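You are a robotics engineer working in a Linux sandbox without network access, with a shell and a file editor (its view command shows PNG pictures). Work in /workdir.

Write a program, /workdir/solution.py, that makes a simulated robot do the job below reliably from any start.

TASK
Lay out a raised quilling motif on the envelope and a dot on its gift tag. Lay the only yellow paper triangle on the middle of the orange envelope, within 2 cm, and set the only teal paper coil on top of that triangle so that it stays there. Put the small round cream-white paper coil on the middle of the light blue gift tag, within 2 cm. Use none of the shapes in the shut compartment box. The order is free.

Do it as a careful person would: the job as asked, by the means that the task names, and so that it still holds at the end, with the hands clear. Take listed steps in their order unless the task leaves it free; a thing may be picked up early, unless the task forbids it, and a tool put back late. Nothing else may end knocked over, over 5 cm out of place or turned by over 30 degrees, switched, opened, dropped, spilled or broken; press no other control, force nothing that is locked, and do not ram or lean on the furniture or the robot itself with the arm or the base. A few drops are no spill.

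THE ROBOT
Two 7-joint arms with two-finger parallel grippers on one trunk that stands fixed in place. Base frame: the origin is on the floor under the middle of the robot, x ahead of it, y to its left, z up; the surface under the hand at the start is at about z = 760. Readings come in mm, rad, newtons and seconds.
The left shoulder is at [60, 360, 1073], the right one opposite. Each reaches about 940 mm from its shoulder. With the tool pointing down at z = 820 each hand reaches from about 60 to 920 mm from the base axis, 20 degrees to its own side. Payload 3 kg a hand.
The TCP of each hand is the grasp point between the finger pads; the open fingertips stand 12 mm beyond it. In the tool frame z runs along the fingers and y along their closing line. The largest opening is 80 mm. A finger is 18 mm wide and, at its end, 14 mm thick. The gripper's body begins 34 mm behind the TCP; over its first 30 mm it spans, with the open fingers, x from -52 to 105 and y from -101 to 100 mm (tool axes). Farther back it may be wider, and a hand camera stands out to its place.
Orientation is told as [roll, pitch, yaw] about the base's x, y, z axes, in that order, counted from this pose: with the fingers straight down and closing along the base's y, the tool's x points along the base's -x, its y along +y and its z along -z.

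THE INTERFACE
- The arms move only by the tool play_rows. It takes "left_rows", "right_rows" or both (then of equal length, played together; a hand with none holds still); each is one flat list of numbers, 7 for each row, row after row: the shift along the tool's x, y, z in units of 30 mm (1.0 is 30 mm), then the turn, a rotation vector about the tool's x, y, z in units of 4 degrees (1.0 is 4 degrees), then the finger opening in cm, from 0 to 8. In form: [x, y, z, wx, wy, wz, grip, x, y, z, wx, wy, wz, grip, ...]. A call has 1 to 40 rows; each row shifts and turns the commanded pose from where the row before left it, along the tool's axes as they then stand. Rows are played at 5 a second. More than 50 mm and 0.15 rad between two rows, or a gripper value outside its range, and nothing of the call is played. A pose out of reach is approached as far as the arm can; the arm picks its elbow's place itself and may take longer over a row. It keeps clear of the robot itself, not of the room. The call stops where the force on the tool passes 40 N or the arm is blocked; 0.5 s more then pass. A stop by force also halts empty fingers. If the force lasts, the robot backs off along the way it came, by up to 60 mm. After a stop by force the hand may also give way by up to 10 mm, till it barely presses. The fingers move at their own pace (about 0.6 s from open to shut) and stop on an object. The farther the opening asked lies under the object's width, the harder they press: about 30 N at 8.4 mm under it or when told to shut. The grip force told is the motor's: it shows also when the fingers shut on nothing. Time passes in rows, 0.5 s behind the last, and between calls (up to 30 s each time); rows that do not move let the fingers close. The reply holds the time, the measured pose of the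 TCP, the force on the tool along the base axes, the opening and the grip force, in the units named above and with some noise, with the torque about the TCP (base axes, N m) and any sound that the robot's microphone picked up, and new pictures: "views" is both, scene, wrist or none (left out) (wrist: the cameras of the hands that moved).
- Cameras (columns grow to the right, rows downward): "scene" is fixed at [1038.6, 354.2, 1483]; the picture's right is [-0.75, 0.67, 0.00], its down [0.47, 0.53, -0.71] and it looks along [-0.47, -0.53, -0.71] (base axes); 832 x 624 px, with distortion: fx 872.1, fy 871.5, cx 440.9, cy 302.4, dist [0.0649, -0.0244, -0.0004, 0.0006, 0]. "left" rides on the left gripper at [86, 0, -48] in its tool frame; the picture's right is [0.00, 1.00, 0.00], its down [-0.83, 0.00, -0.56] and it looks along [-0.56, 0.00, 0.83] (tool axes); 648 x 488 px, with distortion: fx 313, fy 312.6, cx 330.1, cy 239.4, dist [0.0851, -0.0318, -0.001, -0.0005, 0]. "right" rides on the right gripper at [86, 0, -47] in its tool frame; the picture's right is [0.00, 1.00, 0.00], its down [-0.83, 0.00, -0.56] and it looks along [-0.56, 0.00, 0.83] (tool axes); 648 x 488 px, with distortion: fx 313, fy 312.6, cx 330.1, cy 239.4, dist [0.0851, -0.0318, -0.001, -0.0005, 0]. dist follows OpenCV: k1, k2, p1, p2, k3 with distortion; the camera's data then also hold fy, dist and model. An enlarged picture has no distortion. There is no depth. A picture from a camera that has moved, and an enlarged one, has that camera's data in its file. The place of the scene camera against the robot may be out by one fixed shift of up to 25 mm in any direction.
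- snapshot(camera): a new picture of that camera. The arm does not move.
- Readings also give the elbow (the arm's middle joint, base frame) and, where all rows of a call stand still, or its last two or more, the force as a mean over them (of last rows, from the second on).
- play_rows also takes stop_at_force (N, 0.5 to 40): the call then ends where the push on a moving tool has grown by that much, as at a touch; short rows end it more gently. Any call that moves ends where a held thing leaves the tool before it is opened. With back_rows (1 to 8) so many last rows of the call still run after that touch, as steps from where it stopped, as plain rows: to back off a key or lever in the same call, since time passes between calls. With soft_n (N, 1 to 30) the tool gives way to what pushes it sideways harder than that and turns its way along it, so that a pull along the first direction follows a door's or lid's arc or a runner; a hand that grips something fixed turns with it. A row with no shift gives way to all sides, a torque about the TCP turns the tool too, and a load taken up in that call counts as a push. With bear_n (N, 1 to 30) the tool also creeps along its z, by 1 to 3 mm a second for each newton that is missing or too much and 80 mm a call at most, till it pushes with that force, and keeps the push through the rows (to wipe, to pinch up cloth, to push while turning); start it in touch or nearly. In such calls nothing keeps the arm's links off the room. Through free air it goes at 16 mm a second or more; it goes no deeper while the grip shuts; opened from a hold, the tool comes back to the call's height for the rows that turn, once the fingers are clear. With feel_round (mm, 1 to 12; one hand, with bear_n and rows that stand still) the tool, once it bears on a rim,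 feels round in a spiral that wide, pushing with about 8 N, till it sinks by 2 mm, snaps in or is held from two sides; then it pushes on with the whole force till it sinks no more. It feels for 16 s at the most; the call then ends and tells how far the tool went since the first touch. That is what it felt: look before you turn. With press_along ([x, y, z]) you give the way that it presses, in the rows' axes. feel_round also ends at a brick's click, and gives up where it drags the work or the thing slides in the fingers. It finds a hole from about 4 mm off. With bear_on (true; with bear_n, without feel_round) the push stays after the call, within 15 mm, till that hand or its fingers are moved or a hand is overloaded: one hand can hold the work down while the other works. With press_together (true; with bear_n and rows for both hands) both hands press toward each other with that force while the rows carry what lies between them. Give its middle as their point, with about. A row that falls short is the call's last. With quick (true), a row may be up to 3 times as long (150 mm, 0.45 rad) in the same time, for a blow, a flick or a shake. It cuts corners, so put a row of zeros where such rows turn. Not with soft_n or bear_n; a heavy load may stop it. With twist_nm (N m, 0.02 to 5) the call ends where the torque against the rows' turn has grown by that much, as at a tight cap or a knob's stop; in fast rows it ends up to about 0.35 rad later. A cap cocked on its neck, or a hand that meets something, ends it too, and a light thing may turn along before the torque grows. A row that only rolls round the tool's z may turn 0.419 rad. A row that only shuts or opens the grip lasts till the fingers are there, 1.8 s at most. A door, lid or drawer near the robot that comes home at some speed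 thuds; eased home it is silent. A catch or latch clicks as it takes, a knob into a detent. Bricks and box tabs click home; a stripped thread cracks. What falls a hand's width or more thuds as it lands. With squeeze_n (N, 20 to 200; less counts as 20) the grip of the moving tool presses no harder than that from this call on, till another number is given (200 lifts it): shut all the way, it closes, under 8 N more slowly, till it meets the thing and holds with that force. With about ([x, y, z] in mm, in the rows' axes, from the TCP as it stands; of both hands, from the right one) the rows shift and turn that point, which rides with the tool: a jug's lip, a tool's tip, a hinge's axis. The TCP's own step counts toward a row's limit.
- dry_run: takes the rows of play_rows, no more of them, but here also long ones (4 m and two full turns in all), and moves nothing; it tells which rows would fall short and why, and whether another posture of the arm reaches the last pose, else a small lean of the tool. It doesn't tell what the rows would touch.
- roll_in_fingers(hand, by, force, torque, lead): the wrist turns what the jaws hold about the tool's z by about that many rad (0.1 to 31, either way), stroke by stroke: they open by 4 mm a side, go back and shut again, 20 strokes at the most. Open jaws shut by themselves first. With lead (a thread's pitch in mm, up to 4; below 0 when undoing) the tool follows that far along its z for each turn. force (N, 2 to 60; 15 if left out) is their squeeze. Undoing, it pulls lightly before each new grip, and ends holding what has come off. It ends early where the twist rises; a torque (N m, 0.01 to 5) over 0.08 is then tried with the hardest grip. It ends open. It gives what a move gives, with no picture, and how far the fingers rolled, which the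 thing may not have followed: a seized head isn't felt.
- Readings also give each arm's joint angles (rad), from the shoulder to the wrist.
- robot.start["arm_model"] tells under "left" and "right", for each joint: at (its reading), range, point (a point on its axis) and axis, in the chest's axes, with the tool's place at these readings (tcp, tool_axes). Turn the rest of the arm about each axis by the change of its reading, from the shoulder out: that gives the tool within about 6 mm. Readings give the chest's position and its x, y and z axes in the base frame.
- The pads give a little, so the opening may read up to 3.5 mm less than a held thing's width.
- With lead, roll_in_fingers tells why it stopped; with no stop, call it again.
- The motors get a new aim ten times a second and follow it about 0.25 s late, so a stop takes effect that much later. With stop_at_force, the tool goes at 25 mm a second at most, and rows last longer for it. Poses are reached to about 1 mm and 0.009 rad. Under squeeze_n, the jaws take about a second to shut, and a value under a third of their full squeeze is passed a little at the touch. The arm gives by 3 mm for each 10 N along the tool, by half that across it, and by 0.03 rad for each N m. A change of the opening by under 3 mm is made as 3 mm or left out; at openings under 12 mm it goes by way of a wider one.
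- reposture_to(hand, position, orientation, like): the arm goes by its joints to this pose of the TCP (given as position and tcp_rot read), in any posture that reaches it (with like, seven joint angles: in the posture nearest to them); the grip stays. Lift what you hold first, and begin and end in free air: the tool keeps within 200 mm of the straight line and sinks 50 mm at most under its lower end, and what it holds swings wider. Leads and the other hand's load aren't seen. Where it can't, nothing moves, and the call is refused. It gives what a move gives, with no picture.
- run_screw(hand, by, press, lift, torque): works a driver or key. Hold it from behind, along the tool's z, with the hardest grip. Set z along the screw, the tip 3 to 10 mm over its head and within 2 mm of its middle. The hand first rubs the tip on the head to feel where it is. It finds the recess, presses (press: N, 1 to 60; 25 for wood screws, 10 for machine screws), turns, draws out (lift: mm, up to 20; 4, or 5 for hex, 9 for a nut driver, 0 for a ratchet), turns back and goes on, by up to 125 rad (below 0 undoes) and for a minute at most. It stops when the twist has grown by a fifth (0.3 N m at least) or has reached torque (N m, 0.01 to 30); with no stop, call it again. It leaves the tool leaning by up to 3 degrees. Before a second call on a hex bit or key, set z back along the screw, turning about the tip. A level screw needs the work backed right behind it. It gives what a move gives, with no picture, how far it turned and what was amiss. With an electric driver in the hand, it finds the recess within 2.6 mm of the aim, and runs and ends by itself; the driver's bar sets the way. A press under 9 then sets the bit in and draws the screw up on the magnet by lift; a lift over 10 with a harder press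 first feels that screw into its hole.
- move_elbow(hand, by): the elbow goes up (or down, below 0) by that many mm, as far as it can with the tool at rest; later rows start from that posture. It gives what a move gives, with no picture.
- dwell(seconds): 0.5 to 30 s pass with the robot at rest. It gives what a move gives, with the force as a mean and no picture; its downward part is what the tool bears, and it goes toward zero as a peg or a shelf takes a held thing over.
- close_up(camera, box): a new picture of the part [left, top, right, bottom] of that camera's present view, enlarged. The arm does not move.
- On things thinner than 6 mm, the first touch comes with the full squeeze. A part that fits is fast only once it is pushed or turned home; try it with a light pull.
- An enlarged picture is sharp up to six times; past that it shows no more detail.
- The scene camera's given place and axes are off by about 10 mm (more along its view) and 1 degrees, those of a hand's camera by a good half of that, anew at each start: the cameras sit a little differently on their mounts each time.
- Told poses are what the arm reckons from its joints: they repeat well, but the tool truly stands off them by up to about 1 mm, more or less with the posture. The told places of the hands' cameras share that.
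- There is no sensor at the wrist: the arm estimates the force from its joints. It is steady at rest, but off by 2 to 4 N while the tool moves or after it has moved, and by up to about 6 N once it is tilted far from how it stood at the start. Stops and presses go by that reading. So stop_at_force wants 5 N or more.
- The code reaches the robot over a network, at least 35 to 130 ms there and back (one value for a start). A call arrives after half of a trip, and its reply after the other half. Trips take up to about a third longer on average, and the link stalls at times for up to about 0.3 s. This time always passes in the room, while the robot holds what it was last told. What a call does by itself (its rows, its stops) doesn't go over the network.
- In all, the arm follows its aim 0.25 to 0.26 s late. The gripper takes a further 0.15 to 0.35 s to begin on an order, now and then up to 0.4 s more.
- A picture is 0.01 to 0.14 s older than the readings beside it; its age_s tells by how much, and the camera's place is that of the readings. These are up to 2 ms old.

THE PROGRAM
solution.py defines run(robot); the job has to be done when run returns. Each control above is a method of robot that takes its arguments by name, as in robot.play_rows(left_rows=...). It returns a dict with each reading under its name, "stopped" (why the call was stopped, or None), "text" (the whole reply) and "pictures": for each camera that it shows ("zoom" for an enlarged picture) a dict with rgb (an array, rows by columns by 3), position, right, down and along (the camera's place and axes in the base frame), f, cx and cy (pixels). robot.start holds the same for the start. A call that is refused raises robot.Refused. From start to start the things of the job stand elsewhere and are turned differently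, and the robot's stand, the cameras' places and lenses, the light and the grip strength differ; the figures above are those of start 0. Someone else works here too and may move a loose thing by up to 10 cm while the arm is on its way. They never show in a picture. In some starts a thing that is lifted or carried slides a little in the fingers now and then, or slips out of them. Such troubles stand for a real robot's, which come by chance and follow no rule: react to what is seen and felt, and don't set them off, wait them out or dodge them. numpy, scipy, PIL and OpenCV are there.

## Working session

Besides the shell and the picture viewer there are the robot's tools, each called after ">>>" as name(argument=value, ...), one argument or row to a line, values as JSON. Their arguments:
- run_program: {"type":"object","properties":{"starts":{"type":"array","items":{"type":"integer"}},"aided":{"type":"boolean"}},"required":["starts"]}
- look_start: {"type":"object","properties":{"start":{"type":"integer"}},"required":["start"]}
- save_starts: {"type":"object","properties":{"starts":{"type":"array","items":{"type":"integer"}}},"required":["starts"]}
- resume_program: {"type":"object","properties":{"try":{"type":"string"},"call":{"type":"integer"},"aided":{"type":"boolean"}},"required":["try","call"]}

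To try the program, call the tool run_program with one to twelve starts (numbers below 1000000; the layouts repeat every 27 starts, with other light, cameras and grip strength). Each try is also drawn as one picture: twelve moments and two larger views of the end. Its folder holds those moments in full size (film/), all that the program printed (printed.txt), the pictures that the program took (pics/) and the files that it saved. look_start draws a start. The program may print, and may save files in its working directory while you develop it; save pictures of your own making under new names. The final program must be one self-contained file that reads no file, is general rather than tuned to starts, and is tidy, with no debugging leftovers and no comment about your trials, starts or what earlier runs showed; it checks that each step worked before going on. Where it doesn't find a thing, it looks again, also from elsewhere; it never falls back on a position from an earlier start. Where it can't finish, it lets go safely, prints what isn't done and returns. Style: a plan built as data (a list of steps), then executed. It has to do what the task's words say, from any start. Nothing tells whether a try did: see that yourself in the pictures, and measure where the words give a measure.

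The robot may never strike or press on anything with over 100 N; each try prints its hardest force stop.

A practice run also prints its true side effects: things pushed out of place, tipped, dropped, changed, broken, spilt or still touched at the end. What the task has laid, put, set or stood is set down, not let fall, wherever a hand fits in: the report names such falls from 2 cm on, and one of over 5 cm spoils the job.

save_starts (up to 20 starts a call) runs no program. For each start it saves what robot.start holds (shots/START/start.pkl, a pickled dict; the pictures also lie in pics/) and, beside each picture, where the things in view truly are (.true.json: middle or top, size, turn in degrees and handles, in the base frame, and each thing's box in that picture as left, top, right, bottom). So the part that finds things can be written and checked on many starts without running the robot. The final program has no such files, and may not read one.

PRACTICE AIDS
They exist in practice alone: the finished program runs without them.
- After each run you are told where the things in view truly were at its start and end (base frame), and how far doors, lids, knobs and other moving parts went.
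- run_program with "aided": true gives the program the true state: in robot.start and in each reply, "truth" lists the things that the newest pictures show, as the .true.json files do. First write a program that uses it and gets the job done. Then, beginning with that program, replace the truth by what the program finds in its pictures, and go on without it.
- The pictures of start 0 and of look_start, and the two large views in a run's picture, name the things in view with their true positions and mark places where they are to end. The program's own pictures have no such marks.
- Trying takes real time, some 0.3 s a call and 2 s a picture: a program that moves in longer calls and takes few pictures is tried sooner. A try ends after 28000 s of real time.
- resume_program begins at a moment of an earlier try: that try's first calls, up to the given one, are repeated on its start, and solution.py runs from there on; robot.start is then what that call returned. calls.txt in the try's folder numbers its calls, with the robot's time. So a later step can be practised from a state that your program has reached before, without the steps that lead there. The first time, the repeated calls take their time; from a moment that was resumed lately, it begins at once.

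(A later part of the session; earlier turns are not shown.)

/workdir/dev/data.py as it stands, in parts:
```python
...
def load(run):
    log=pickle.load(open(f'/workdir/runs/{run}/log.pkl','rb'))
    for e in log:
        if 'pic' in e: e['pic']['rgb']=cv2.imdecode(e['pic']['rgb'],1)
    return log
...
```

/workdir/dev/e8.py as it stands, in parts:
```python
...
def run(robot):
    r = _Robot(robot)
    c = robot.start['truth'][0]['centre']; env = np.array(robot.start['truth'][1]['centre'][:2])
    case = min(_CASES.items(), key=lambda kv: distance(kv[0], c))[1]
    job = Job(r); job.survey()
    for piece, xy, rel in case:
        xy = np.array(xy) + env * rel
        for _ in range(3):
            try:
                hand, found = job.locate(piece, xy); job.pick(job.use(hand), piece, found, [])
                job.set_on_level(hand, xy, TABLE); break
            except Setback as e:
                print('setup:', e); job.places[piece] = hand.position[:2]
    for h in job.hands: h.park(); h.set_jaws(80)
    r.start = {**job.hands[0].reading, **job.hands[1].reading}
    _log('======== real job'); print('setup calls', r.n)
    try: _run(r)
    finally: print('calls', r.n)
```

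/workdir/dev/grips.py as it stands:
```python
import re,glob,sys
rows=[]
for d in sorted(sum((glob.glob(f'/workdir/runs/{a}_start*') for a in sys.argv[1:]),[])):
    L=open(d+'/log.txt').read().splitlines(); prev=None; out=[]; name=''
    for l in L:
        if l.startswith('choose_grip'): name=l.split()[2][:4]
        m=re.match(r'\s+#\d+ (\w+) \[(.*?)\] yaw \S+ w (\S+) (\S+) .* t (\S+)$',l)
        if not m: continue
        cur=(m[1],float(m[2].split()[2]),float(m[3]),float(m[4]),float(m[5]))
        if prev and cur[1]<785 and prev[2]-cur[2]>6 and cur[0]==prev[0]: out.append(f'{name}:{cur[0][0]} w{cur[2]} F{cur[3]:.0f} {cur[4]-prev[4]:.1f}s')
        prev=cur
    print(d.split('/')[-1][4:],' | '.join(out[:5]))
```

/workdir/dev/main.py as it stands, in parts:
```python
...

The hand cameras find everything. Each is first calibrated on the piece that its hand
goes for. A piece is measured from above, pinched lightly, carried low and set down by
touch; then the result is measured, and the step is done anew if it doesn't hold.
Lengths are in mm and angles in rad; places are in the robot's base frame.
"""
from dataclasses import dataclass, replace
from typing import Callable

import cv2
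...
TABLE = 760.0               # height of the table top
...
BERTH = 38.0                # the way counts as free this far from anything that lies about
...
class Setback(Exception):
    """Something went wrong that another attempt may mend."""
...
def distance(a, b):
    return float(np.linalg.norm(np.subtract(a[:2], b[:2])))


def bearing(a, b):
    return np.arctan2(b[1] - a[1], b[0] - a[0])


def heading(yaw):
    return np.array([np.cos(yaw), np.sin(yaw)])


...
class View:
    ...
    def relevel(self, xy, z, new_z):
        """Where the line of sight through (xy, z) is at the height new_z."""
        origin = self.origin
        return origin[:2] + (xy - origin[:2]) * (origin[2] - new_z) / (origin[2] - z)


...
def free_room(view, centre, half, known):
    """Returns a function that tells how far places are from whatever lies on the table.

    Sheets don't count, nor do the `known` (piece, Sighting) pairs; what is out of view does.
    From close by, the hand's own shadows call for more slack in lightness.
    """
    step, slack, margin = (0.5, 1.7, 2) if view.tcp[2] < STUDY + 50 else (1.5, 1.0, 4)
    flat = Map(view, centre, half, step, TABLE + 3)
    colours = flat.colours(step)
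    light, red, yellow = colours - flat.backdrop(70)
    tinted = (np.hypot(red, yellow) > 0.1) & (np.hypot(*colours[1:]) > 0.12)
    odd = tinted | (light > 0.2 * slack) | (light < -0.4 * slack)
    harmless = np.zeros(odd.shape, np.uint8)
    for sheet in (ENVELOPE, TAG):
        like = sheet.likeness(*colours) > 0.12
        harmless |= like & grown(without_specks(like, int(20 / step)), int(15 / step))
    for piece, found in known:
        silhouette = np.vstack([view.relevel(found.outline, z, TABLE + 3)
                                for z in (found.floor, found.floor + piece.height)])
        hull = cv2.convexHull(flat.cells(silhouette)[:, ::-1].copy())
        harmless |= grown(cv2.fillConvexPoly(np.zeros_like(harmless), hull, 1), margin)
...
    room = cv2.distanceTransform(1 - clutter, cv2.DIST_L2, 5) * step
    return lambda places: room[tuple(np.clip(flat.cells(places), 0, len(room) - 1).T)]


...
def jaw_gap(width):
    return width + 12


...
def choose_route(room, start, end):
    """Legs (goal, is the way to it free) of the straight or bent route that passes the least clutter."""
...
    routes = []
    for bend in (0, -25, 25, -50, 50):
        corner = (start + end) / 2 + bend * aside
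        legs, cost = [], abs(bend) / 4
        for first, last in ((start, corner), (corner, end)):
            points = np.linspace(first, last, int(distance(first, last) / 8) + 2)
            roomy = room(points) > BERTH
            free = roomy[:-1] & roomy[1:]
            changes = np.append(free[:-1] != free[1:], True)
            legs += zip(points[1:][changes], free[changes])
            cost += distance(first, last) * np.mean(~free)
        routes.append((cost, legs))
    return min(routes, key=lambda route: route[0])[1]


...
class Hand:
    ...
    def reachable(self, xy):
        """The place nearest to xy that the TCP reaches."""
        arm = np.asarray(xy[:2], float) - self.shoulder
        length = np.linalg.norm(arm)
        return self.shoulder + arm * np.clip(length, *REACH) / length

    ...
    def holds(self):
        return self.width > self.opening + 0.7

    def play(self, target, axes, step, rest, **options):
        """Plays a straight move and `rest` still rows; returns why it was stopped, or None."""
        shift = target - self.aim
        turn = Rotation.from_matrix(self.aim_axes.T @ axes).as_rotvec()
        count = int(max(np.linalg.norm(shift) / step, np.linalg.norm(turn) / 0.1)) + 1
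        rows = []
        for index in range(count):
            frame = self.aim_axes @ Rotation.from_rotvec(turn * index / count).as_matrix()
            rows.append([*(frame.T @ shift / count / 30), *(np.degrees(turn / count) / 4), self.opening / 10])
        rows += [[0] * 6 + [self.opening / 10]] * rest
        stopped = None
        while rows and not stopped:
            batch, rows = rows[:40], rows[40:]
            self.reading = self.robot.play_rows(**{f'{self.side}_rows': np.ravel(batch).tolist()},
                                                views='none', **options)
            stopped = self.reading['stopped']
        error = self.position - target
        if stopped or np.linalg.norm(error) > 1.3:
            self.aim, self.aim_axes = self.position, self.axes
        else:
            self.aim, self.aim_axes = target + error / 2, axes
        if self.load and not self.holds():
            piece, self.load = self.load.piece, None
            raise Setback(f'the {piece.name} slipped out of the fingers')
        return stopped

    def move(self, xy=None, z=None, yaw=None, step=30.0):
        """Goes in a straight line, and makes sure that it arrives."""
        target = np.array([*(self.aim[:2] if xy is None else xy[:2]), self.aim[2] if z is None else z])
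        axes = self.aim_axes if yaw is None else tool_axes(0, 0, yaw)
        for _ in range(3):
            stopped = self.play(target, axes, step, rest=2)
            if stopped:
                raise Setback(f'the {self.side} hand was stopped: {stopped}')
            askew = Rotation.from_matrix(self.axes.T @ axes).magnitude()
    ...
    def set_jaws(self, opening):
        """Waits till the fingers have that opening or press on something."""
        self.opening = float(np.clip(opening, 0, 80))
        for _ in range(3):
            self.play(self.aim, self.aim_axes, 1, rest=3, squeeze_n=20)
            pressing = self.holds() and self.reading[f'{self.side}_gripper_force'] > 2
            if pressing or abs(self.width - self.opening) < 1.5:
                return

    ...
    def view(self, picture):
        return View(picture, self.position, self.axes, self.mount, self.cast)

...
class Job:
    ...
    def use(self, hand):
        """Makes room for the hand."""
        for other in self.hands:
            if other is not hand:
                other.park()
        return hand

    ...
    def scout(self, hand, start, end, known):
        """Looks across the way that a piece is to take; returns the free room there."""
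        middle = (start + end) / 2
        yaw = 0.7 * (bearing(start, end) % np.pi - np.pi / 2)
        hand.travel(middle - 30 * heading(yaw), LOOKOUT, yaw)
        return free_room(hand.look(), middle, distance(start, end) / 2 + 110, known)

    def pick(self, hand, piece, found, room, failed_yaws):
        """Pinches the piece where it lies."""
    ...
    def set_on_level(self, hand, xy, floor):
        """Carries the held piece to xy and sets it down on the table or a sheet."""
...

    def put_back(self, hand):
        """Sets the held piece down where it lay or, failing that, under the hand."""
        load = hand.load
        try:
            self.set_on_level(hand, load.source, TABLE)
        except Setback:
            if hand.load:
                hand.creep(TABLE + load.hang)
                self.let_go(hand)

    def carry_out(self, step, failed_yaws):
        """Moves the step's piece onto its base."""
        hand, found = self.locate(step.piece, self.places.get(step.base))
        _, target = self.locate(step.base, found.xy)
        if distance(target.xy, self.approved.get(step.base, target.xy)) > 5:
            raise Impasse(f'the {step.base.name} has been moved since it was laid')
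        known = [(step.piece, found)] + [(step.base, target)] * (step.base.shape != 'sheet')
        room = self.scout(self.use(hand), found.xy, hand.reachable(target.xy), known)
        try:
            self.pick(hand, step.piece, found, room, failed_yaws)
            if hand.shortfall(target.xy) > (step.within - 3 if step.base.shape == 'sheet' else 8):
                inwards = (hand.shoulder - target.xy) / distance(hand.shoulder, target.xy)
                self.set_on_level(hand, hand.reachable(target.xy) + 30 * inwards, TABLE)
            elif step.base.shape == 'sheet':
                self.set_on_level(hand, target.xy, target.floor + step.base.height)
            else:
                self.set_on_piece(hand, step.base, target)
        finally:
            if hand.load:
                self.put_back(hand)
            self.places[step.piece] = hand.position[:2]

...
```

```bash
cd /workdir && python3 - <<'EOF'
s=open('/workdir/dev/main.py').read()
def rep(a,b,n=1):
    global s
    assert s.count(a)==n,(a,s.count(a))
    s=s.replace(a,b)
rep('''        return self.width > self.opening + 0.7
''','''        return self.width > self.opening + 0.7 and self.reading[f'{self.side}_gripper_force'] > 1.5
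''')
rep('''        if self.load and not self.holds():
            piece, self.load = self.load.piece, None
            raise Setback(f'the {piece.name} slipped out of the fingers')
        return stopped
''','''        if self.load and not self.holds():
            self.recheck_load()
        return stopped

    def recheck_load(self):
        """Lets the fingers settle; if the piece is gone, opens them so that nothing rides along."""
        load, self.load = self.load, None
        self.set_jaws(self.opening)
        if not self.holds():
            self.set_jaws(jaw_gap(load.piece.size[0]))
            raise Setback(f'the {load.piece.name} slipped out of the fingers')
        self.load = load
''')
rep('''            pressing = self.holds() and self.reading[f'{self.side}_gripper_force'] > 2
            if pressing or abs(self.width - self.opening) < 1.5:
''','''            if self.holds() or abs(self.width - self.opening) < 1.5:
''')
rep('''    for bend in (0, -25, 25, -50, 50):
        corner = (start + end) / 2 + bend * aside
''','''    for share, bend in product((0.5, 0.2, 0.8), (0, -25, 25, -50, 50, -75, 75)):
        corner = start + share * (end - start) + bend * aside
''')
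rep('''            cost += distance(first, last) * np.mean(~free)
''','''            cost += 0 if free.all() else 40 + distance(first, last) * np.mean(~free)
''')
rep("from dataclasses import dataclass, replace\n","from dataclasses import dataclass, replace\nfrom itertools import product\n")
rep("hull, 1), margin)","hull, 1), margin * (thing.shape != 'sheet'))")
rep('''    for piece, found in known:
        silhouette = np.vstack([view.relevel(found.outline, z, TABLE + 3)
                                for z in (found.floor, found.floor + piece.height)])''','''    for thing, found in known:
        silhouette = np.vstack([view.relevel(found.outline, z, TABLE + 3)
                                for z in (found.floor, found.floor + thing.height)])''')
rep("`known` (piece, Sighting)","`known` (Thing, Sighting)")
rep('''        known = [(step.piece, found)] + [(step.base, target)] * (step.base.shape != 'sheet')
''','''        known = [(step.piece, found), (step.base, target)]
''')
open('/workdir/dev/main.py','w').write(s)
EOF
python3 dev/grips.py 029 030 2>&1 | tail -20; grep -h " w " runs/0{11,13,14,29,30}_*/log.txt | awk '{for(i=1;i<=NF;i++) if($i=="w") print $(i+2)}' | sort -n | awk '{b=($1<1)?0:($1<2)?1:($1<4)?2:($1<8)?4:($1<16)?8:16; c[b]++} END{for(k in c) print k,c[k]}' | sort -n
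```

```text
start146 crea:r w6.1 F30 2.0s | yell:l w12.0 F18 1.8s | teal:l w6.8 F27 3.4s | teal:l w6.8 F28 2.4s
start147 crea:r w6.1 F32 2.2s | yell:l w11.9 F19 2.0s | teal:l w7.2 F24 2.1s
start148 crea:r w5.9 F23 3.9s | yell:r w11.9 F20 2.1s | teal:l w7.1 F28 2.4s
start149 crea:r w6.1 F20 3.2s | yell:l w12.0 F19 2.2s | teal:r w6.7 F24 2.1s
start150 crea:r w6.2 F22 2.6s | crea:r w5.9 F36 2.3s | yell:l w12.1 F17 2.5s | teal:l w6.6 F32 2.4s
start151 crea:r w6.1 F35 2.0s | yell:l w12.2 F15 2.4s | yell:l w12.2 F15 2.4s | yell:l w12.2 F15 2.2s | teal:l w6.7 F28 2.0s
start152 crea:r w6.7 F7 1.6s | crea:r w6.9 F5 6.2s | yell:l w12.6 F4 1.6s | teal:l w7.8 F6 6.2s
start153 crea:r w6.0 F29 3.6s | yell:l w12.0 F20 2.6s | teal:l w6.9 F27 3.8s | teal:l w6.9 F24 3.4s
start154 crea:r w6.2 F24 2.2s | yell:l w12.1 F16 2.0s | teal:l w6.8 F21 2.2s
start155 crea:r w6.0 F30 2.2s | yell:l w12.0 F15 2.4s | teal:l w7.0 F29 3.2s
start156 crea:r w5.8 F20 2.2s | yell:l w12.2 F18 2.0s | yell:l w12.2 F18 1.7s | teal:l w7.4 F20 1.8s
start157 crea:r w6.0 F16 2.0s | yell:l w12.0 F16 2.3s | teal:l w6.8 F22 2.0s
start158 crea:r w6.2 F21 2.0s | yell:l w12.0 F18 1.9s | teal:l w7.0 F22 2.2s
start159 crea:r w6.1 F26 2.0s | yell:l w12.2 F18 1.8s | yell:l w12.2 F18 1.9s | teal:l w6.8 F19 2.0s
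0 3075
2 1
4 77
8 13
16 691
```

```bash
cd /workdir && grep -B4 "^pick" runs/030_start152/log.txt | cut -c1-120; grep -B3 "^pick" runs/029_start148/log.txt | cut -c1-120 | head -5
```

```text
    #34 right [493.7 -71.9 780.2] yaw 0.00 w 18.6 0.1 F [-0.4 -0.9  0. ]  t 58.1
    #35 right [493.6 -71.7 772.6] yaw 0.00 w 18.6 0.1 F [-0.3 -0.7  0.2] stopped in row 20 (right hand): F changed by as
    #36 right [493.6 -71.6 773.5] yaw 0.00 w 18.6 0.1 F [-0.7 -0.9 -0.9]  t 64.0
    #37 right [494.7 -72.  773.3] yaw 0.00 w 6.7 7.3 F [-0.3  0.   0.1]  t 65.6
pick [ right cream coil S([494.1 -71.9],760.0)  []] => None
--
    #57 right [ 611.9 -145.7  780.4] yaw 0.00 w 19.4 0.1 F [-0.2  0.6 -0.6]  t 93.1
    #58 right [ 611.4 -145.8  772.8] yaw 0.00 w 19.4 0.0 F [ 0.2 -0.6  1.4] stopped in row 21 (right hand): F changed by
    #59 right [ 612.3 -146.1  773.7] yaw 0.00 w 19.4 0.0 F [-1.3 -0.5 -0.1]  t 99.2
    #60 right [ 612.7 -145.3  773.7] yaw 0.00 w 6.9 4.9 F [-1.   0.8  1.1]  t 105.4
pick [ right cream coil S([ 611.7 -145.7],760.0)  []] => None
--
    #96 left [426.6 111.9 780.5] yaw 0.00 w 25.4 0.1 F [-0.7  0.6  1.1]  t 161.3
    #97 left [426.4 111.9 772.9] yaw 0.00 w 25.4 0.1 F [-0.6  1.6  1.1] stopped in row 19 (left hand): F changed by as m
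    #98 left [426.5 112.  773.9] yaw 0.00 w 25.4 0.1 F [-0.5  1.8  1.1]  t 167.1
    #99 left [426.1 110.7 773.6] yaw 0.00 w 12.6 4.2 F [-0.2  1.2  0.5]  t 168.7
pick [ left yellow triangle S([426.2 110.1],760.0)  []] => None
--
    #126 left [564.8  74.3 780.7] yaw 0.00 w 19.5 0.0 F [0.2 1.3 1.7]  t 212.3
    #127 left [564.9  74.6 773. ] yaw 0.00 w 19.5 0.1 F [1.1 0.  0.6] stopped in row 23 (left hand): F changed by as muc
    #128 left [565.2  74.4 773.9] yaw 0.00 w 19.5 0.1 F [0.9 0.  0.3]  t 218.8
    #129 left [565.2  74.4 773.9] yaw 0.00 w 7.8 5.5 F [0.9 0.1 0.6]  t 225.0
pick [ left teal coil S([565.5  74.1],760.0)  []] => None
    #35 right [ 541.4 -159.8  772.4] yaw 0.00 w 20.0 0.1 F [-0.2 -0.8  0.3] stopped in row 20 (right hand): F changed by
    #36 right [ 542.6 -160.3  773.3] yaw 0.00 w 20.0 0.2 F [-0.9 -0.6 -0.6]  t 65.8
    #37 right [ 542.6 -160.3  773.3] yaw 0.00 w 5.9 22.9 F [-0.9 -0.7 -0.7]  t 69.7
pick [ right cream coil S([ 541.6 -159.9],760.0)  []] => None
--
```

```bash
cd /workdir && sed -i "s/_gripper_force'\] > 1.5/_gripper_force'] > 1/" dev/main.py && python3 - <<'EOF'
s=open('/workdir/dev/e8.py').read()
s=s.replace("job.pick(job.use(hand), piece, found, [])","job.pick(hand, piece, found, job.scout(job.use(hand), found.xy, xy, [(piece, found)]), [])")
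open('/workdir/dev/e8.py','w').write(s)
EOF
cat dev/main.py dev/shim.py dev/e8.py > solution.py && python3 -c "import solution" && rm -f log.txt
```

```text
(no output)
```

>>> run_program(
  starts=[162,165,168,170,171,172],
  aided=true,
)

```text
start 162: the program ran to its end; ended at 478 s after 277 calls; force stops 0; side effects: none; picture: runs/031_start162/film.png
truly, at the start (base frame, mm): quilled triangle middle [614.0, 137.0, 762.0], turned -5.0 degrees; gift envelope middle [750.0, 0.0, 760.0], turned -91.0 degrees; quilled coil middle [641.0, 157.0, 762.0], turned -110.0 degrees; quilled coil middle [570.0, -100.0, 762.0], turned -90.0 degrees; gift tag middle [803.0, -181.0, 760.0], turned 131.0 degrees; craft glue tip cap middle [720.0, -300.0, 767.0], turned -90.0 degrees; quilled triangle middle [721.0, 143.0, 762.0], turned -90.0 degrees; craft glue nozzle middle [693.0, -22.0, 772.0], turned -20.0 degrees; orange envelope end middle [751.0, 74.0, 760.0], turned to 0.1 degrees (shut 0.0, open 70.0); craft glue bottle middle [678.0, -65.0, 772.0], turned -20.0 degrees; gift tag middle [790.0, -400.0, 760.0], turned -82.0 degrees; quilled triangle middle [803.0, 16.0, 762.0], turned -90.0 degrees; quilled triangle middle [824.0, 45.0, 762.0], turned -90.0 degrees; orange envelope end middle [749.0, -74.0, 761.0], turned to -0.6 degrees (shut 0.0, open 70.0); tweezer leg middle [714.0, 394.0, 765.0], turned to -0.0 degrees (shut 0.0, open 6.0); orange envelope flap middle [749.0, -84.0, 760.0], turned to -0.0 degrees (shut 0.0, open 178.0)
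truly, at the end (base frame, mm): quilled triangle middle [753.0, -1.0, 764.0], turned -23.0 degrees; gift envelope middle [750.0, 0.0, 760.0], turned -91.0 degrees; quilled coil middle [751.0, 0.0, 769.0], turned -93.0 degrees; quilled coil middle [802.0, -183.0, 763.0], turned -90.0 degrees; gift tag middle [803.0, -181.0, 760.0], turned 131.0 degrees; green envelope end middle [696.0, -579.0, 760.0], turned to 0.1 degrees (shut 0.0, open 70.0); craft glue tip cap middle [720.0, -300.0, 767.0], turned -90.0 degrees; gift envelope middle [770.0, -575.0, 760.0], turned 3.0 degrees; gift tag middle [790.0, -400.0, 760.0], turned -82.0 degrees
truly, parts that move: orange envelope end turns from 0 (shut) to 70 (open) degrees: 0.1 at the start, 0 to 0.1 on the way, 0.1 at the end; orange envelope end turns from 0 (shut) to 70 (open) degrees: -0.6 at the start, -0.6 to -0.6 on the way, -0.6 at the end; tweezer leg turns from 0 (shut) to 6 (open) degrees: -0 at the start, -0 to -0 on the way, -0 at the end; orange envelope flap turns from 0 (shut) to 178 (open) degrees: -0 at the start, -0 to -0 on the way, -0 at the end; green envelope end turns from 0 (shut) to 70 (open) degrees: 0.1 at the start, 0.1 to 0.1 on the way, 0.1 at the end; orange envelope end turns from 0 (shut) to 70 (open) degrees: 0.1 at the start, -0.6 to 0.1 on the way, -0.6 at the end; orange envelope end turns from 0 (shut) to 70 (open) degrees: -1.1 at the start, -1.1 to -0.6 on the way, -0.6 at the end
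setup: the yellow triangle slipped out of the fingers
setup calls 136
Done: the motif is on the envelope and the dot is on the tag.
calls 277

start 165: the program ran to its end; ended at 478 s after 263 calls; force stops 0; side effects: none; picture: runs/031_start165/film.png
truly, at the start (base frame, mm): quilled triangle middle [611.0, 122.0, 762.0], turned 139.0 degrees; gift envelope middle [750.0, 0.0, 760.0], turned -91.0 degrees; quilled coil middle [607.0, 249.0, 762.0], turned -128.0 degrees; quilled coil middle [542.0, -99.0, 762.0], turned -57.0 degrees; gift tag middle [708.0, -179.0, 760.0], turned -146.0 degrees; craft glue bottle middle [678.0, -65.0, 772.0], turned -20.0 degrees; craft glue tip cap middle [720.0, -300.0, 767.0], turned -90.0 degrees; craft glue nozzle middle [693.0, -22.0, 772.0], turned -20.0 degrees; orange envelope flap middle [749.0, -84.0, 760.0], turned to -0.0 degrees (shut 0.0, open 178.0); orange envelope end middle [749.0, -74.0, 761.0], turned to -0.6 degrees (shut 0.0, open 70.0); tweezer leg middle [714.0, 394.0, 765.0], turned to -0.0 degrees (shut 0.0, open 6.0); craft tweezers middle [720.0, 394.0, 765.0], turned -78.0 degrees; quilled triangle middle [850.0, -50.0, 763.0], turned -90.0 degrees; quilled triangle middle [721.0, 143.0, 762.0], turned -90.0 degrees; quilled triangle middle [803.0, 16.0, 762.0], turned -90.0 degrees; quilled triangle middle [843.0, -24.0, 762.0], turned -90.0 degrees
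truly, at the end (base frame, mm): quilled triangle middle [748.0, 0.0, 764.0], turned 155.0 degrees; gift envelope middle [751.0, -1.0, 760.0], turned -91.0 degrees; quilled coil middle [749.0, -2.0, 769.0], turned -127.0 degrees; quilled coil middle [709.0, -180.0, 763.0], turned -48.0 degrees; gift tag middle [709.0, -180.0, 760.0], turned -146.0 degrees; tweezer leg middle [714.0, 394.0, 765.0], turned to -0.0 degrees (shut 0.0, open 6.0); craft tweezers middle [720.0, 394.0, 765.0], turned -78.0 degrees; green envelope end middle [696.0, -579.0, 760.0], turned to 0.1 degrees (shut 0.0, open 70.0); craft glue tip cap middle [720.0, -300.0, 767.0], turned -90.0 degrees; felt pen middle [726.0, 613.0, 765.0], turned -16.0 degrees; gift envelope middle [770.0, -575.0, 760.0], turned 3.0 degrees; gift tag middle [790.0, -400.0, 760.0], turned -82.0 degrees; pen cap middle [778.0, 598.0, 765.0], turned -16.0 degrees; quilled triangle middle [825.0, 431.0, 766.0], turned -90.0 degrees; quilled triangle middle [827.0, 458.0, 766.0], turned -90.0 degrees; quilled triangle middle [825.0, 394.0, 766.0], turned -90.0 degrees
truly, parts that move: orange envelope flap turns from 0 (shut) to 178 (open) degrees: -0 at the start, -0 to -0 on the way, -0 at the end; orange envelope end turns from 0 (shut) to 70 (open) degrees: -0.6 at the start, -0.6 to 0.1 on the way, -0.6 at the end; tweezer leg turns from 0 (shut) to 6 (open) degrees: -0 at the start, -0 to -0 on the way, -0 at the end; green envelope end turns from 0 (shut) to 70 (open) degrees: 0.1 at the start, 0.1 to 0.1 on the way, 0.1 at the end; orange envelope end turns from 0 (shut) to 70 (open) degrees: -0.6 at the start, -0.6 to -0.6 on the way, -0.6 at the end; orange envelope end turns from 0 (shut) to 70 (open) degrees: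 0.1 at the start, 0.1 to 0.1 on the way, 0.1 at the end; orange envelope end turns from 0 (shut) to 70 (open) degrees: -0.6 at the start, -1.1 to -0.5 on the way, -0.5 at the end; orange envelope end turns from 0 (shut) to 70 (open) degrees: 0 at the start, 0 to 0.1 on the way, 0.1 at the end
setup calls 92
Checked: the cream coil lies 77 mm from the middle of the light blue tag.
Done: the motif is on the envelope and the dot is on the tag.
calls 263

start 168: the program ran to its end; ended at 558 s after 323 calls; force stops 0; side effects: none; picture: runs/031_start168/film.png
truly, at the start (base frame, mm): quilled triangle middle [554.0, 99.0, 762.0], turned 148.0 degrees; gift envelope middle [700.0, -50.0, 760.0], turned -91.0 degrees; quilled coil middle [583.0, 192.0, 762.0], turned 88.0 degrees; quilled coil middle [468.0, -193.0, 762.0], turned -111.0 degrees; gift tag middle [624.0, -239.0, 760.0], turned 42.0 degrees; craft glue tip cap middle [670.0, -350.0, 767.0], turned -90.0 degrees; tweezer leg middle [664.0, 344.0, 765.0], turned to -0.0 degrees (shut 0.0, open 6.0); craft tweezers middle [670.0, 344.0, 765.0], turned -78.0 degrees; quilled triangle middle [774.0, 317.0, 766.0], turned -90.0 degrees; craft glue bottle middle [628.0, -115.0, 772.0], turned -20.0 degrees; quilled triangle middle [671.0, 93.0, 762.0], turned -90.0 degrees; quilled triangle middle [775.0, 344.0, 766.0], turned -90.0 degrees; quilled triangle middle [798.0, 315.0, 766.0], turned -90.0 degrees; quilled triangle middle [775.0, 381.0, 766.0], turned -90.0 degrees; orange envelope flap middle [699.0, -134.0, 760.0], turned to -0.0 degrees (shut 0.0, open 178.0); orange envelope end middle [699.0, -124.0, 761.0], turned to -0.6 degrees (shut 0.0, open 70.0)
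truly, at the end (base frame, mm): quilled triangle middle [702.0, -50.0, 764.0], turned 158.0 degrees; gift envelope middle [700.0, -50.0, 760.0], turned -91.0 degrees; quilled coil middle [702.0, -51.0, 769.0], turned 135.0 degrees; quilled coil middle [624.0, -239.0, 763.0], turned -111.0 degrees; gift tag middle [624.0, -239.0, 760.0], turned 42.0 degrees; craft tweezers middle [670.0, 344.0, 765.0], turned -78.0 degrees; craft glue tip cap middle [670.0, -350.0, 767.0], turned -90.0 degrees; tweezer leg middle [664.0, 344.0, 765.0], turned to -0.0 degrees (shut 0.0, open 6.0); green envelope end middle [646.0, -629.0, 760.0], turned to 0.1 degrees (shut 0.0, open 70.0); gift tag middle [740.0, -450.0, 760.0], turned -82.0 degrees; gift envelope middle [720.0, -625.0, 760.0], turned 3.0 degrees; quilled triangle middle [775.0, 381.0, 766.0], turned -90.0 degrees; quilled triangle middle [775.0, 344.0, 766.0], turned -90.0 degrees; quilled triangle middle [774.0, 317.0, 766.0], turned -90.0 degrees; quilled triangle middle [803.0, 384.0, 766.0], turned -90.0 degrees; compartment box lid middle [818.0, 395.0, 783.0], turned to -0.0 degrees (shut 0.0, open 115.0)
truly, parts that move: tweezer leg turns from 0 (shut) to 6 (open) degrees: -0 at the start, -0 to -0 on the way, -0 at the end; orange envelope flap turns from 0 (shut) to 178 (open) degrees: -0 at the start, -0 to -0 on the way, -0 at the end; orange envelope end turns from 0 (shut) to 70 (open) degrees: -0.6 at the start, -0.6 to 0.1 on the way, -0.6 at the end; compartment box lid turns from 0 (shut) to 115 (open) degrees: -0 at the start, -0 to -0 on the way, -0 at the end; green envelope end turns from 0 (shut) to 70 (open) degrees: 0.1 at the start, 0.1 to 0.1 on the way, 0.1 at the end; orange envelope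 end turns from 0 (shut) to 70 (open) degrees: -0.6 at the start, -1.1 to -0.6 on the way, -0.6 at the end; orange envelope end turns from 0 (shut) to 70 (open) degrees: 0.1 at the start, 0 to 0.1 on the way, 0.1 at the end; orange envelope end turns from 0 (shut) to 70 (open) degrees: -1.1 at the start, -1.1 to -0.6 on the way, -0.6 at the end
setup: the teal coil slipped out of the fingers
setup calls 123
Setback: the teal coil slipped out of the fingers.
Setback: the teal coil slipped out of the fingers.
Setback: the teal coil slipped out of the fingers.
Done: the motif is on the envelope and the dot is on the tag.
calls 323

start 170: the program ran to its end; ended at 472 s after 254 calls; force stops 0; side effects: none; picture: runs/031_start170/film.png
truly, at the start (base frame, mm): quilled triangle middle [591.0, 129.0, 762.0], turned -43.0 degrees; gift envelope middle [700.0, 0.0, 760.0], turned -91.0 degrees; quilled coil middle [561.0, 276.0, 762.0], turned 33.0 degrees; quilled coil middle [394.0, -180.0, 762.0], turned -64.0 degrees; gift tag middle [800.0, -210.0, 760.0], turned -153.0 degrees; quilled triangle middle [671.0, 143.0, 762.0], turned -90.0 degrees; tweezer leg middle [664.0, 394.0, 765.0], turned to -0.0 degrees (shut 0.0, open 6.0); craft tweezers middle [670.0, 394.0, 765.0], turned -78.0 degrees; craft glue tip cap middle [670.0, -300.0, 767.0], turned -90.0 degrees; orange envelope end middle [701.0, 74.0, 760.0], turned to 0.1 degrees (shut 0.0, open 70.0); craft glue bottle middle [628.0, -65.0, 772.0], turned -20.0 degrees; craft glue nozzle middle [643.0, -22.0, 772.0], turned -20.0 degrees; orange envelope flap middle [699.0, -84.0, 760.0], turned to -0.0 degrees (shut 0.0, open 178.0); orange envelope end middle [699.0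, -74.0, 761.0], turned to -0.6 degrees (shut 0.0, open 70.0); quilled triangle middle [773.0, 46.0, 762.0], turned -90.0 degrees; quilled triangle middle [753.0, 16.0, 762.0], turned -90.0 degrees
truly, at the end (base frame, mm): quilled triangle middle [702.0, -1.0, 764.0], turned -23.0 degrees; gift envelope middle [700.0, 0.0, 760.0], turned -91.0 degrees; quilled coil middle [701.0, 0.0, 769.0], turned 32.0 degrees; quilled coil middle [801.0, -209.0, 763.0], turned -72.0 degrees; gift tag middle [800.0, -210.0, 760.0], turned -153.0 degrees; green envelope end middle [646.0, -579.0, 760.0], turned to 0.1 degrees (shut 0.0, open 70.0); craft glue tip cap middle [670.0, -300.0, 767.0], turned -90.0 degrees; gift tag middle [740.0, -400.0, 760.0], turned -82.0 degrees; gift envelope middle [720.0, -575.0, 760.0], turned 3.0 degrees; green envelope end middle [794.0, -571.0, 761.0], turned to -0.6 degrees (shut 0.0, open 70.0); quilled triangle middle [671.0, 143.0, 762.0], turned -90.0 degrees
truly, parts that move: tweezer leg turns from 0 (shut) to 6 (open) degrees: -0 at the start, -0 to -0 on the way, -0 at the end; orange envelope end turns from 0 (shut) to 70 (open) degrees: 0.1 at the start, 0 to 0.1 on the way, 0.1 at the end; orange envelope flap turns from 0 (shut) to 178 (open) degrees: -0 at the start, -0 to -0 on the way, -0 at the end; orange envelope end turns from 0 (shut) to 70 (open) degrees: -0.6 at the start, -1.1 to -0.6 on the way, -0.6 at the end; orange envelope end turns from 0 (shut) to 70 (open) degrees: 0.1 at the start, -0.6 to 0.1 on the way, -0.6 at the end; green envelope end turns from 0 (shut) to 70 (open) degrees: 0.1 at the start, 0.1 to 0.1 on the way, 0.1 at the end; green envelope end turns from 0 (shut) to 70 (open) degrees: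 0.1 at the start, 0.1 to 0.1 on the way, 0.1 at the end; green envelope end turns from 0 (shut) to 70 (open) degrees: -0.6 at the start, -0.6 to -0.6 on the way, -0.6 at the end
setup calls 104
Done: the motif is on the envelope and the dot is on the tag.
calls 254

start 171: the program ran to its end; ended at 410 s after 234 calls; force stops 0; side effects: none; picture: runs/031_start171/film.png
truly, at the start (base frame, mm): quilled triangle middle [458.0, 144.0, 762.0], turned 78.0 degrees; gift envelope middle [700.0, 50.0, 760.0], turned -91.0 degrees; quilled coil middle [552.0, 67.0, 762.0], turned 148.0 degrees; quilled coil middle [520.0, -50.0, 762.0], turned -90.0 degrees; gift tag middle [693.0, -140.0, 760.0], turned -164.0 degrees; quilled triangle middle [671.0, 193.0, 762.0], turned -90.0 degrees; craft glue tip cap middle [670.0, -250.0, 767.0], turned -90.0 degrees; orange envelope end middle [701.0, 124.0, 760.0], turned to 0.1 degrees (shut 0.0, open 70.0); craft glue bottle middle [628.0, -15.0, 772.0], turned -20.0 degrees; tweezer leg middle [664.0, 444.0, 765.0], turned to -0.0 degrees (shut 0.0, open 6.0); craft tweezers middle [670.0, 444.0, 765.0], turned -78.0 degrees; quilled triangle middle [774.0, 417.0, 766.0], turned -90.0 degrees; orange envelope flap middle [699.0, -34.0, 760.0], turned to -0.0 degrees (shut 0.0, open 178.0); craft glue nozzle middle [643.0, 28.0, 772.0], turned -20.0 degrees; orange envelope end middle [699.0, -24.0, 761.0], turned to -0.6 degrees (shut 0.0, open 70.0); quilled triangle middle [775.0, 444.0, 766.0], turned -90.0 degrees
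truly, at the end (base frame, mm): quilled triangle middle [700.0, 50.0, 764.0], turned 157.0 degrees; gift envelope middle [701.0, 50.0, 760.0], turned -91.0 degrees; quilled coil middle [700.0, 50.0, 769.0], turned 134.0 degrees; quilled coil middle [693.0, -140.0, 763.0], turned -90.0 degrees; gift tag middle [693.0, -140.0, 760.0], turned -164.0 degrees; tweezer leg middle [664.0, 444.0, 765.0], turned to -0.0 degrees (shut 0.0, open 6.0); craft tweezers middle [670.0, 444.0, 765.0], turned -78.0 degrees; green envelope end middle [646.0, -529.0, 760.0], turned to 0.1 degrees (shut 0.0, open 70.0); gift envelope middle [720.0, -525.0, 760.0], turned 3.0 degrees; craft glue tip cap middle [670.0, -250.0, 767.0], turned -90.0 degrees; gift tag middle [740.0, -350.0, 760.0], turned -82.0 degrees; quilled triangle middle [775.0, 444.0, 766.0], turned -90.0 degrees; quilled triangle middle [775.0, 481.0, 766.0], turned -90.0 degrees; quilled triangle middle [774.0, 417.0, 766.0], turned -90.0 degrees; quilled triangle middle [778.0, 508.0, 766.0], turned -90.0 degrees; quilled triangle middle [671.0, 193.0, 762.0], turned -90.0 degrees
truly, parts that move: orange envelope end turns from 0 (shut) to 70 (open) degrees: 0.1 at the start, 0 to 0.1 on the way, 0.1 at the end; tweezer leg turns from 0 (shut) to 6 (open) degrees: -0 at the start, -0 to -0 on the way, -0 at the end; orange envelope flap turns from 0 (shut) to 178 (open) degrees: -0 at the start, -0 to -0 on the way, -0 at the end; orange envelope end turns from 0 (shut) to 70 (open) degrees: -0.6 at the start, -0.6 to -0.6 on the way, -0.6 at the end; orange envelope end turns from 0 (shut) to 70 (open) degrees: 0.1 at the start, -0.6 to 0.1 on the way, -0.6 at the end; green envelope end turns from 0 (shut)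 to 70 (open) degrees: 0.1 at the start, 0.1 to 0.1 on the way, 0.1 at the end; green envelope end turns from 0 (shut) to 70 (open) degrees: 0.1 at the start, 0.1 to 0.1 on the way, 0.1 at the end; green envelope end turns from 0 (shut) to 70 (open) degrees: -0.6 at the start, -0.6 to -0.6 on the way, -0.6 at the end
setup calls 92
Done: the motif is on the envelope and the dot is on the tag.
calls 234

start 172: the program ran to its end; ended at 550 s after 294 calls; force stops 0; side effects: none; picture: runs/031_start172/film.png
truly, at the start (base frame, mm): quilled triangle middle [420.0, 168.0, 762.0], turned -41.0 degrees; gift envelope middle [700.0, 50.0, 760.0], turned -91.0 degrees; quilled coil middle [542.0, 49.0, 762.0], turned 170.0 degrees; quilled coil middle [480.0, -75.0, 762.0], turned 96.0 degrees; gift tag middle [688.0, -179.0, 760.0], turned -82.0 degrees; quilled triangle middle [671.0, 193.0, 762.0], turned -90.0 degrees; orange envelope end middle [701.0, 124.0, 760.0], turned to 0.1 degrees (shut 0.0, open 70.0); craft glue tip cap middle [670.0, -250.0, 767.0], turned -90.0 degrees; craft glue bottle middle [628.0, -15.0, 772.0], turned -20.0 degrees; craft glue nozzle middle [643.0, 28.0, 772.0], turned -20.0 degrees; tweezer leg middle [664.0, 444.0, 765.0], turned to -0.0 degrees (shut 0.0, open 6.0); craft tweezers middle [670.0, 444.0, 765.0], turned -78.0 degrees; orange envelope flap middle [699.0, -34.0, 760.0], turned to -0.0 degrees (shut 0.0, open 178.0); orange envelope end middle [699.0, -24.0, 761.0], turned to -0.6 degrees (shut 0.0, open 70.0); quilled triangle middle [774.0, 95.0, 762.0], turned -90.0 degrees; quilled triangle middle [753.0, 66.0, 762.0], turned -90.0 degrees
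truly, at the end (base frame, mm): quilled triangle middle [421.0, 170.0, 763.0], turned -22.0 degrees; gift envelope middle [700.0, 50.0, 760.0], turned -91.0 degrees; quilled coil middle [702.0, 49.0, 764.0], turned 170.0 degrees; quilled coil middle [688.0, -179.0, 763.0], turned 95.0 degrees; gift tag middle [688.0, -179.0, 760.0], turned -82.0 degrees; tweezer leg middle [664.0, 444.0, 765.0], turned to -0.0 degrees (shut 0.0, open 6.0); craft tweezers middle [670.0, 444.0, 765.0], turned -78.0 degrees; green envelope end middle [646.0, -529.0, 760.0], turned to 0.1 degrees (shut 0.0, open 70.0); gift envelope middle [720.0, -525.0, 760.0], turned 3.0 degrees; craft glue tip cap middle [670.0, -250.0, 767.0], turned -90.0 degrees; felt pen middle [676.0, 662.0, 765.0], turned -16.0 degrees; gift tag middle [740.0, -350.0, 760.0], turned -82.0 degrees; quilled triangle middle [775.0, 444.0, 766.0], turned -90.0 degrees; quilled triangle middle [778.0, 508.0, 766.0], turned -90.0 degrees; quilled triangle middle [671.0, 193.0, 762.0], turned -90.0 degrees; pen cap middle [728.0, 647.0, 765.0], turned -16.0 degrees
truly, parts that move: orange envelope end turns from 0 (shut) to 70 (open) degrees: 0.1 at the start, 0 to 0.1 on the way, 0.1 at the end; tweezer leg turns from 0 (shut) to 6 (open) degrees: -0 at the start, -0 to -0 on the way, -0 at the end; orange envelope flap turns from 0 (shut) to 178 (open) degrees: -0 at the start, -0 to -0 on the way, -0 at the end; orange envelope end turns from 0 (shut) to 70 (open) degrees: -0.6 at the start, -0.6 to -0.6 on the way, -0.6 at the end; orange envelope end turns from 0 (shut) to 70 (open) degrees: 0.1 at the start, -0.6 to 0.1 on the way, -0.5 at the end; green envelope end turns from 0 (shut) to 70 (open) degrees: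 0.1 at the start, -0.6 to 0.1 on the way, 0.1 at the end; green envelope end turns from 0 (shut) to 70 (open) degrees: 0.1 at the start, 0.1 to 0.1 on the way, 0.1 at the end; green envelope end turns from 0 (shut) to 70 (open) degrees: -0.6 at the start, -0.6 to -0.6 on the way, -0.6 at the end
setup calls 82
Setback: something lies where the yellow triangle is to go.
Checked: the yellow triangle lies 306 mm from the middle of the orange envelope.
Setback: something lies where the yellow triangle is to go.
Checked: the yellow triangle lies 305 mm from the middle of the orange envelope.
Setback: something lies where the yellow triangle is to go.
Checked: the yellow triangle lies 306 mm from the middle of the orange envelope.
Setback: something lies where the yellow triangle is to go.
Not done: yellow triangle on the orange envelope, as something lies where the yellow triangle is to go.
Not done: teal coil on the yellow triangle, as the yellow triangle is not in its place.
calls 294
```

```bash
cd /workdir && sed -n '/real job/,$p' runs/031_start165/log.txt | grep -v "close_up\|snapshot\|^measure\|^examine\|^rough" | grep -n "\*\|carry_out\|fault\|route\|stopped" | cut -c1-190 | head -32; echo; echo "moves while nothing was held:"; python3 - <<'EOF'
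import glob,re,numpy as np,collections
c=collections.Counter()
for d in sorted(glob.glob('runs/01[0134]_*')+glob.glob('runs/029_*')+glob.glob('runs/030_*')):
    try: L=open(d+'/log.txt').read().splitlines()
    except: continue
    laid=set()
    for l in L:
        m=re.match(r'\s+\* (\w+) (\[.*?\]) -> (\[.*?\])',l)
        if m:
            a,b=np.array(eval(m[2])),np.array(eval(m[3]))
            if a[2]>765.5: laid.add(m[1])
            if a[2]<765 and b[2]<765 and np.linalg.norm(a-b)>12: c[(m[1],'after being handled' if m[1] in laid else 'before')]+=1
print(c)
EOF
```

```text
8:fault [ cream coil] => it has not been set down there
29:    #130 left [760.3  49.6 773.5] yaw -0.00 w 18.5 0.0 F [-1.3 -0.4 -0.9] stopped in row 22 (left hand): F changed by as much as  t 257.9
33:route [760.4  49.7] [([733.0, -135.0], True), ([710.0, -133.0], True), ([647.0, -131.0], False)]
35:      * cream [761.0, 49.0, 764.0] -> [761.0, 49.0, 772.0] yaw -56.0 tilt 0
37:      * cream [761.0, 49.0, 772.0] -> [701.0, -111.0, 772.0] yaw -56.0 tilt 0
39:      * cream [701.0, -111.0, 772.0] -> [694.0, -121.0, 773.0] yaw -56.0 tilt 0
41:      * cream [694.0, -121.0, 773.0] -> [695.0, -121.0, 796.0] yaw -56.0 tilt 0
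43:      * cream [695.0, -121.0, 796.0] -> [648.0, -131.0, 796.0] yaw -56.0 tilt 0
45:      * cream [648.0, -131.0, 796.0] -> [647.0, -131.0, 770.0] yaw -56.0 tilt 0
46:    #139 left [ 646.8 -131.4  773.5] yaw -0.00 w 5.9 21.3 F [-1.   0.3 -0.4] stopped in row 16 (left hand): F changed by as much as  t 276.6
47:      * cream [647.0, -131.0, 770.0] -> [647.0, -132.0, 763.0] yaw -56.0 tilt 0
50:carry_out [ cream coil []] => None
65:fault [ cream coil] => the cream coil lies 77 mm from the middle of the light blue tag
76:    #173 right [ 646.9 -131.1  772.7] yaw -0.10 w 19.2 0.1 F [ 0.3 -0.8  1.1] stopped in row 21 (right hand): F changed by as much as t 332.1
80:route [ 647.7 -131.6] [([639.0, -177.0], False), ([631.0, -214.0], True), ([708.0, -180.0], True)]
82:      * cream [647.0, -131.0, 763.0] -> [647.0, -131.0, 796.0] yaw -54.0 tilt 1
84:      * cream [647.0, -131.0, 796.0] -> [638.0, -177.0, 796.0] yaw -49.0 tilt 1
86:      * cream [638.0, -177.0, 796.0] -> [638.0, -176.0, 773.0] yaw -49.0 tilt 1
88:      * cream [638.0, -176.0, 773.0] -> [631.0, -214.0, 772.0] yaw -49.0 tilt 1
90:      * cream [631.0, -214.0, 772.0] -> [708.0, -180.0, 772.0] yaw -49.0 tilt 1
92:      * cream [708.0, -180.0, 772.0] -> [708.0, -180.0, 770.0] yaw -49.0 tilt 1
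93:    #182 right [ 709.1 -180.3  774.4] yaw -0.00 w 6.2 20.1 F [-0.1 -0.7  2.5] stopped in row 18 (right hand): F changed by as much as t 350.1
94:      * cream [708.0, -180.0, 770.0] -> [708.0, -180.0, 763.0] yaw -49.0 tilt 1
97:carry_out [ cream coil []] => None
102:fault [ cream coil] => None
103:fault [ yellow triangle] => it has not been set down there
115:    #202 left [707.8  59.3 773.6] yaw 0.00 w 25.0 0.0 F [-1.3  0.6  0.2] stopped in row 19 (left hand): F changed by as much as  t 381.8
119:route [707.5  59.2] [([729.0, 28.0], True), ([750.0, -2.0], True)]
121:      * tri [706.0, 61.0, 764.0] -> [705.0, 61.0, 774.0] yaw 155.0 tilt 8
123:      * tri [705.0, 61.0, 774.0] -> [727.0, 31.0, 774.0] yaw 155.0 tilt 8
125:      * tri [727.0, 31.0, 774.0] -> [748.0, 0.0, 774.0] yaw 155.0 tilt 8
127:      * tri [748.0, 0.0, 774.0] -> [748.0, 0.0, 772.0] yaw 155.0 tilt 8

moves while nothing was held:
Counter({('cream', 'before'): 5, ('tri', 'before'): 4, ('teal', 'before'): 4})
```

```bash
cd /workdir && python3 - <<'EOF'
s=open('/workdir/dev/main.py').read()
def rep(a,b,n=1):
    global s
    assert s.count(a)==n,(a,s.count(a))
    s=s.replace(a,b)
rep('''                inwards = (hand.shoulder - target.xy) / distance(hand.shoulder, target.xy)
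                self.set_on_level(hand, hand.reachable(target.xy) + 30 * inwards, TABLE)
''','''                self.pass_on(hand, target.xy)
''')
rep('''    def put_back(self, hand):''','''    def pass_on(self, hand, goal):
        """Sets the held piece down on a free spot short of a goal that only the other hand reaches."""
        inwards = bearing(goal, hand.shoulder)
        spots = hand.reachable(goal) + [depth * heading(inwards + turn)
                                        for depth, turn in product((30, 60), (0, -0.9, 0.9))]
        self.set_on_level(hand, spots[np.argmax(np.minimum(hand.load.room(spots), BERTH))], TABLE)

    def put_back(self, hand):''')
rep('''The hand cameras find everything. Each is first calibrated on the piece that its hand
goes for. A piece is measured from above, pinched lightly, carried low and set down by
touch; then the result is measured, and the step is done anew if it doesn't hold.
''','''The hand cameras find everything. Each is first calibrated on the piece that its hand
goes for. A piece is measured from above, pinched, carried low along a free route and set
down by touch; then the result is measured, and the step is done anew if it doesn't hold.
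''')
open('/workdir/dev/main.py','w').write(s)
EOF
python3 -m pyflakes dev/main.py 2>&1 | head; awk 'length>105 {print FILENAME": "FNR": "length}' dev/main.py; sed -n '/^def examine/,/^def fit_mount/p' dev/main.py
```

```text
python3.13: No module named pyflakes
dev/main.py: 199: 109
dev/main.py: 231: 110
dev/main.py: 289: 108
dev/main.py: 376: 114
dev/main.py: 386: 107
dev/main.py: 504: 110
dev/main.py: 680: 113
dev/main.py: 697: 110
dev/main.py: 774: 107
def examine(view, piece, near, half):
    """Measures a loose piece in a steep, enlarged view, and makes out what it lies on."""
    ground = Map(view, near, 18, 0.5, TABLE, past_fingers=True)
    on_envelope = np.mean(ENVELOPE.likeness(*ground.colours(0.5)) > 0.15) > 0.3
    floor = TABLE + ENVELOPE.height * on_envelope
    found = measure(view, piece, near, half, floor, least_score=0.45)
    triangle = found and piece.shape == 'coil' and measure(view, TRIANGLE, found.xy, 24, floor)
    if triangle:
        raised = view.relevel(found.xy, floor + piece.height, floor + TRIANGLE.height + piece.height)
        if cv2.pointPolygonTest(triangle.outline, tuple(map(float, raised)), True) > -0.3:
            return Sighting(raised, floor + TRIANGLE.height, found.outline + raised - found.xy)
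    return found


def free_room(view, centre, half, known):
    """Returns a function that tells how far places are from whatever lies on the table.

    Sheets don't count, nor do the `known` (Thing, Sighting) pairs; what is out of view does.
    From close by, the hand's own shadows call for more slack in lightness.
    """
    step, slack, margin = (0.5, 1.7, 2) if view.tcp[2] < STUDY + 50 else (1.5, 1.0, 4)
    flat = Map(view, centre, half, step, TABLE + 3)
    colours = flat.colours(step)
    light, red, yellow = colours - flat.backdrop(70)
    tinted = (np.hypot(red, yellow) > 0.1) & (np.hypot(*colours[1:]) > 0.12)
    odd = tinted | (light > 0.2 * slack) | (light < -0.4 * slack)
    harmless = np.zeros(odd.shape, np.uint8)
    for sheet in (ENVELOPE, TAG):
        like = sheet.likeness(*colours) > 0.12
        harmless |= like & grown(without_specks(like, int(20 / step)), int(15 / step))
    for thing, found in known:
        silhouette = np.vstack([view.relevel(found.outline, z, TABLE + 3)
                                for z in (found.floor, found.floor + thing.height)])
        hull = cv2.convexHull(flat.cells(silhouette)[:, ::-1].copy())
        harmless |= grown(cv2.fillConvexPoly(np.zeros_like(harmless), hull, 1), margin * (thing.shape != 'sheet'))
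    clutter = without_specks(odd & ~grown(harmless, int(1 / step) + 1), int(1.5 / step) + 1) | ~flat.seen
    room = cv2.distanceTransform(1 - clutter, cv2.DIST_L2, 5) * step
    return lambda places: room[tuple(np.clip(flat.cells(places), 0, len(room) - 1).T)]


def grip_at(found, yaw, shift):
    """The grip across the piece at that yaw, `shift` ahead of its middle."""
    ahead, across = heading(yaw), heading(yaw + np.pi / 2)
    extent = (found.outline - found.xy) @ across
    return Grip(found.xy + shift * ahead + (extent.max() + extent.min()) / 2 * across, yaw, np.ptp(extent))


def jaw_gap(width):
    return width + 12


def choose_grip(view, piece, found, failed_yaws):
    """(yaw, shift) of a grip that the piece can't turn out of, with room for the fingers."""
    room = free_room(view, found.xy, 48, [(piece, found)])
    options = []
    for yaw in np.linspace(-YAW_LIMIT, YAW_LIMIT, 59):
        if grip_at(found, yaw, 0).width > min(grip_at(found, yaw + turn, 0).width
                                              for turn in np.linspace(-0.2, 0.2, 9)) + 0.06:
            continue
        for shift in (0, -3, 3, -5.5, 5.5):
            grip = grip_at(found, yaw, shift)
            side = np.linspace(grip.width / 2 + 1, jaw_gap(grip.width) / 2 + PAD[1], 20)
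            ahead, across = np.meshgrid(np.linspace(-PAD[0] / 2, PAD[0] / 2, 19), np.r_[side, -side])
            under = grip.xy + np.outer(ahead, heading(yaw)) + np.outer(across, heading(yaw + np.pi / 2))
            clearance = np.minimum(room(under), 9)
            merit = clearance.min() - 20 * np.mean(clearance == 0) - 0.8 * abs(yaw) - 0.6 * abs(shift)
            merit -= 4 * sum(abs(yaw - failed) < 0.35 for failed in failed_yaws)
            options.append((merit, yaw, shift))
    if not options:
        raise Setback(f'the {piece.name} offers no sound grip')
    return max(options)[1:]


def choose_route(room, start, end):
    """Legs (goal, is the way to it free) of the straight or bent route that passes the least clutter."""
    aside = heading(bearing(start, end) + np.pi / 2)
    routes = []
    for share, bend in product((0.5, 0.2, 0.8), (0, -25, 25, -50, 50, -75, 75)):
        corner = start + share * (end - start) + bend * aside
        legs, cost = [], abs(bend) / 4
        for first, last in ((start, corner), (corner, end)):
            points = np.linspace(first, last, int(distance(first, last) / 8) + 2)
            roomy = room(points) > BERTH
            free = roomy[:-1] & roomy[1:]
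            changes = np.append(free[:-1] != free[1:], True)
            legs += zip(points[1:][changes], free[changes])
            cost += 0 if free.all() else 40 + distance(first, last) * np.mean(~free)
        routes.append((cost, legs))
    return min(routes, key=lambda route: route[0])[1]


def fit_mount(views, points):
```

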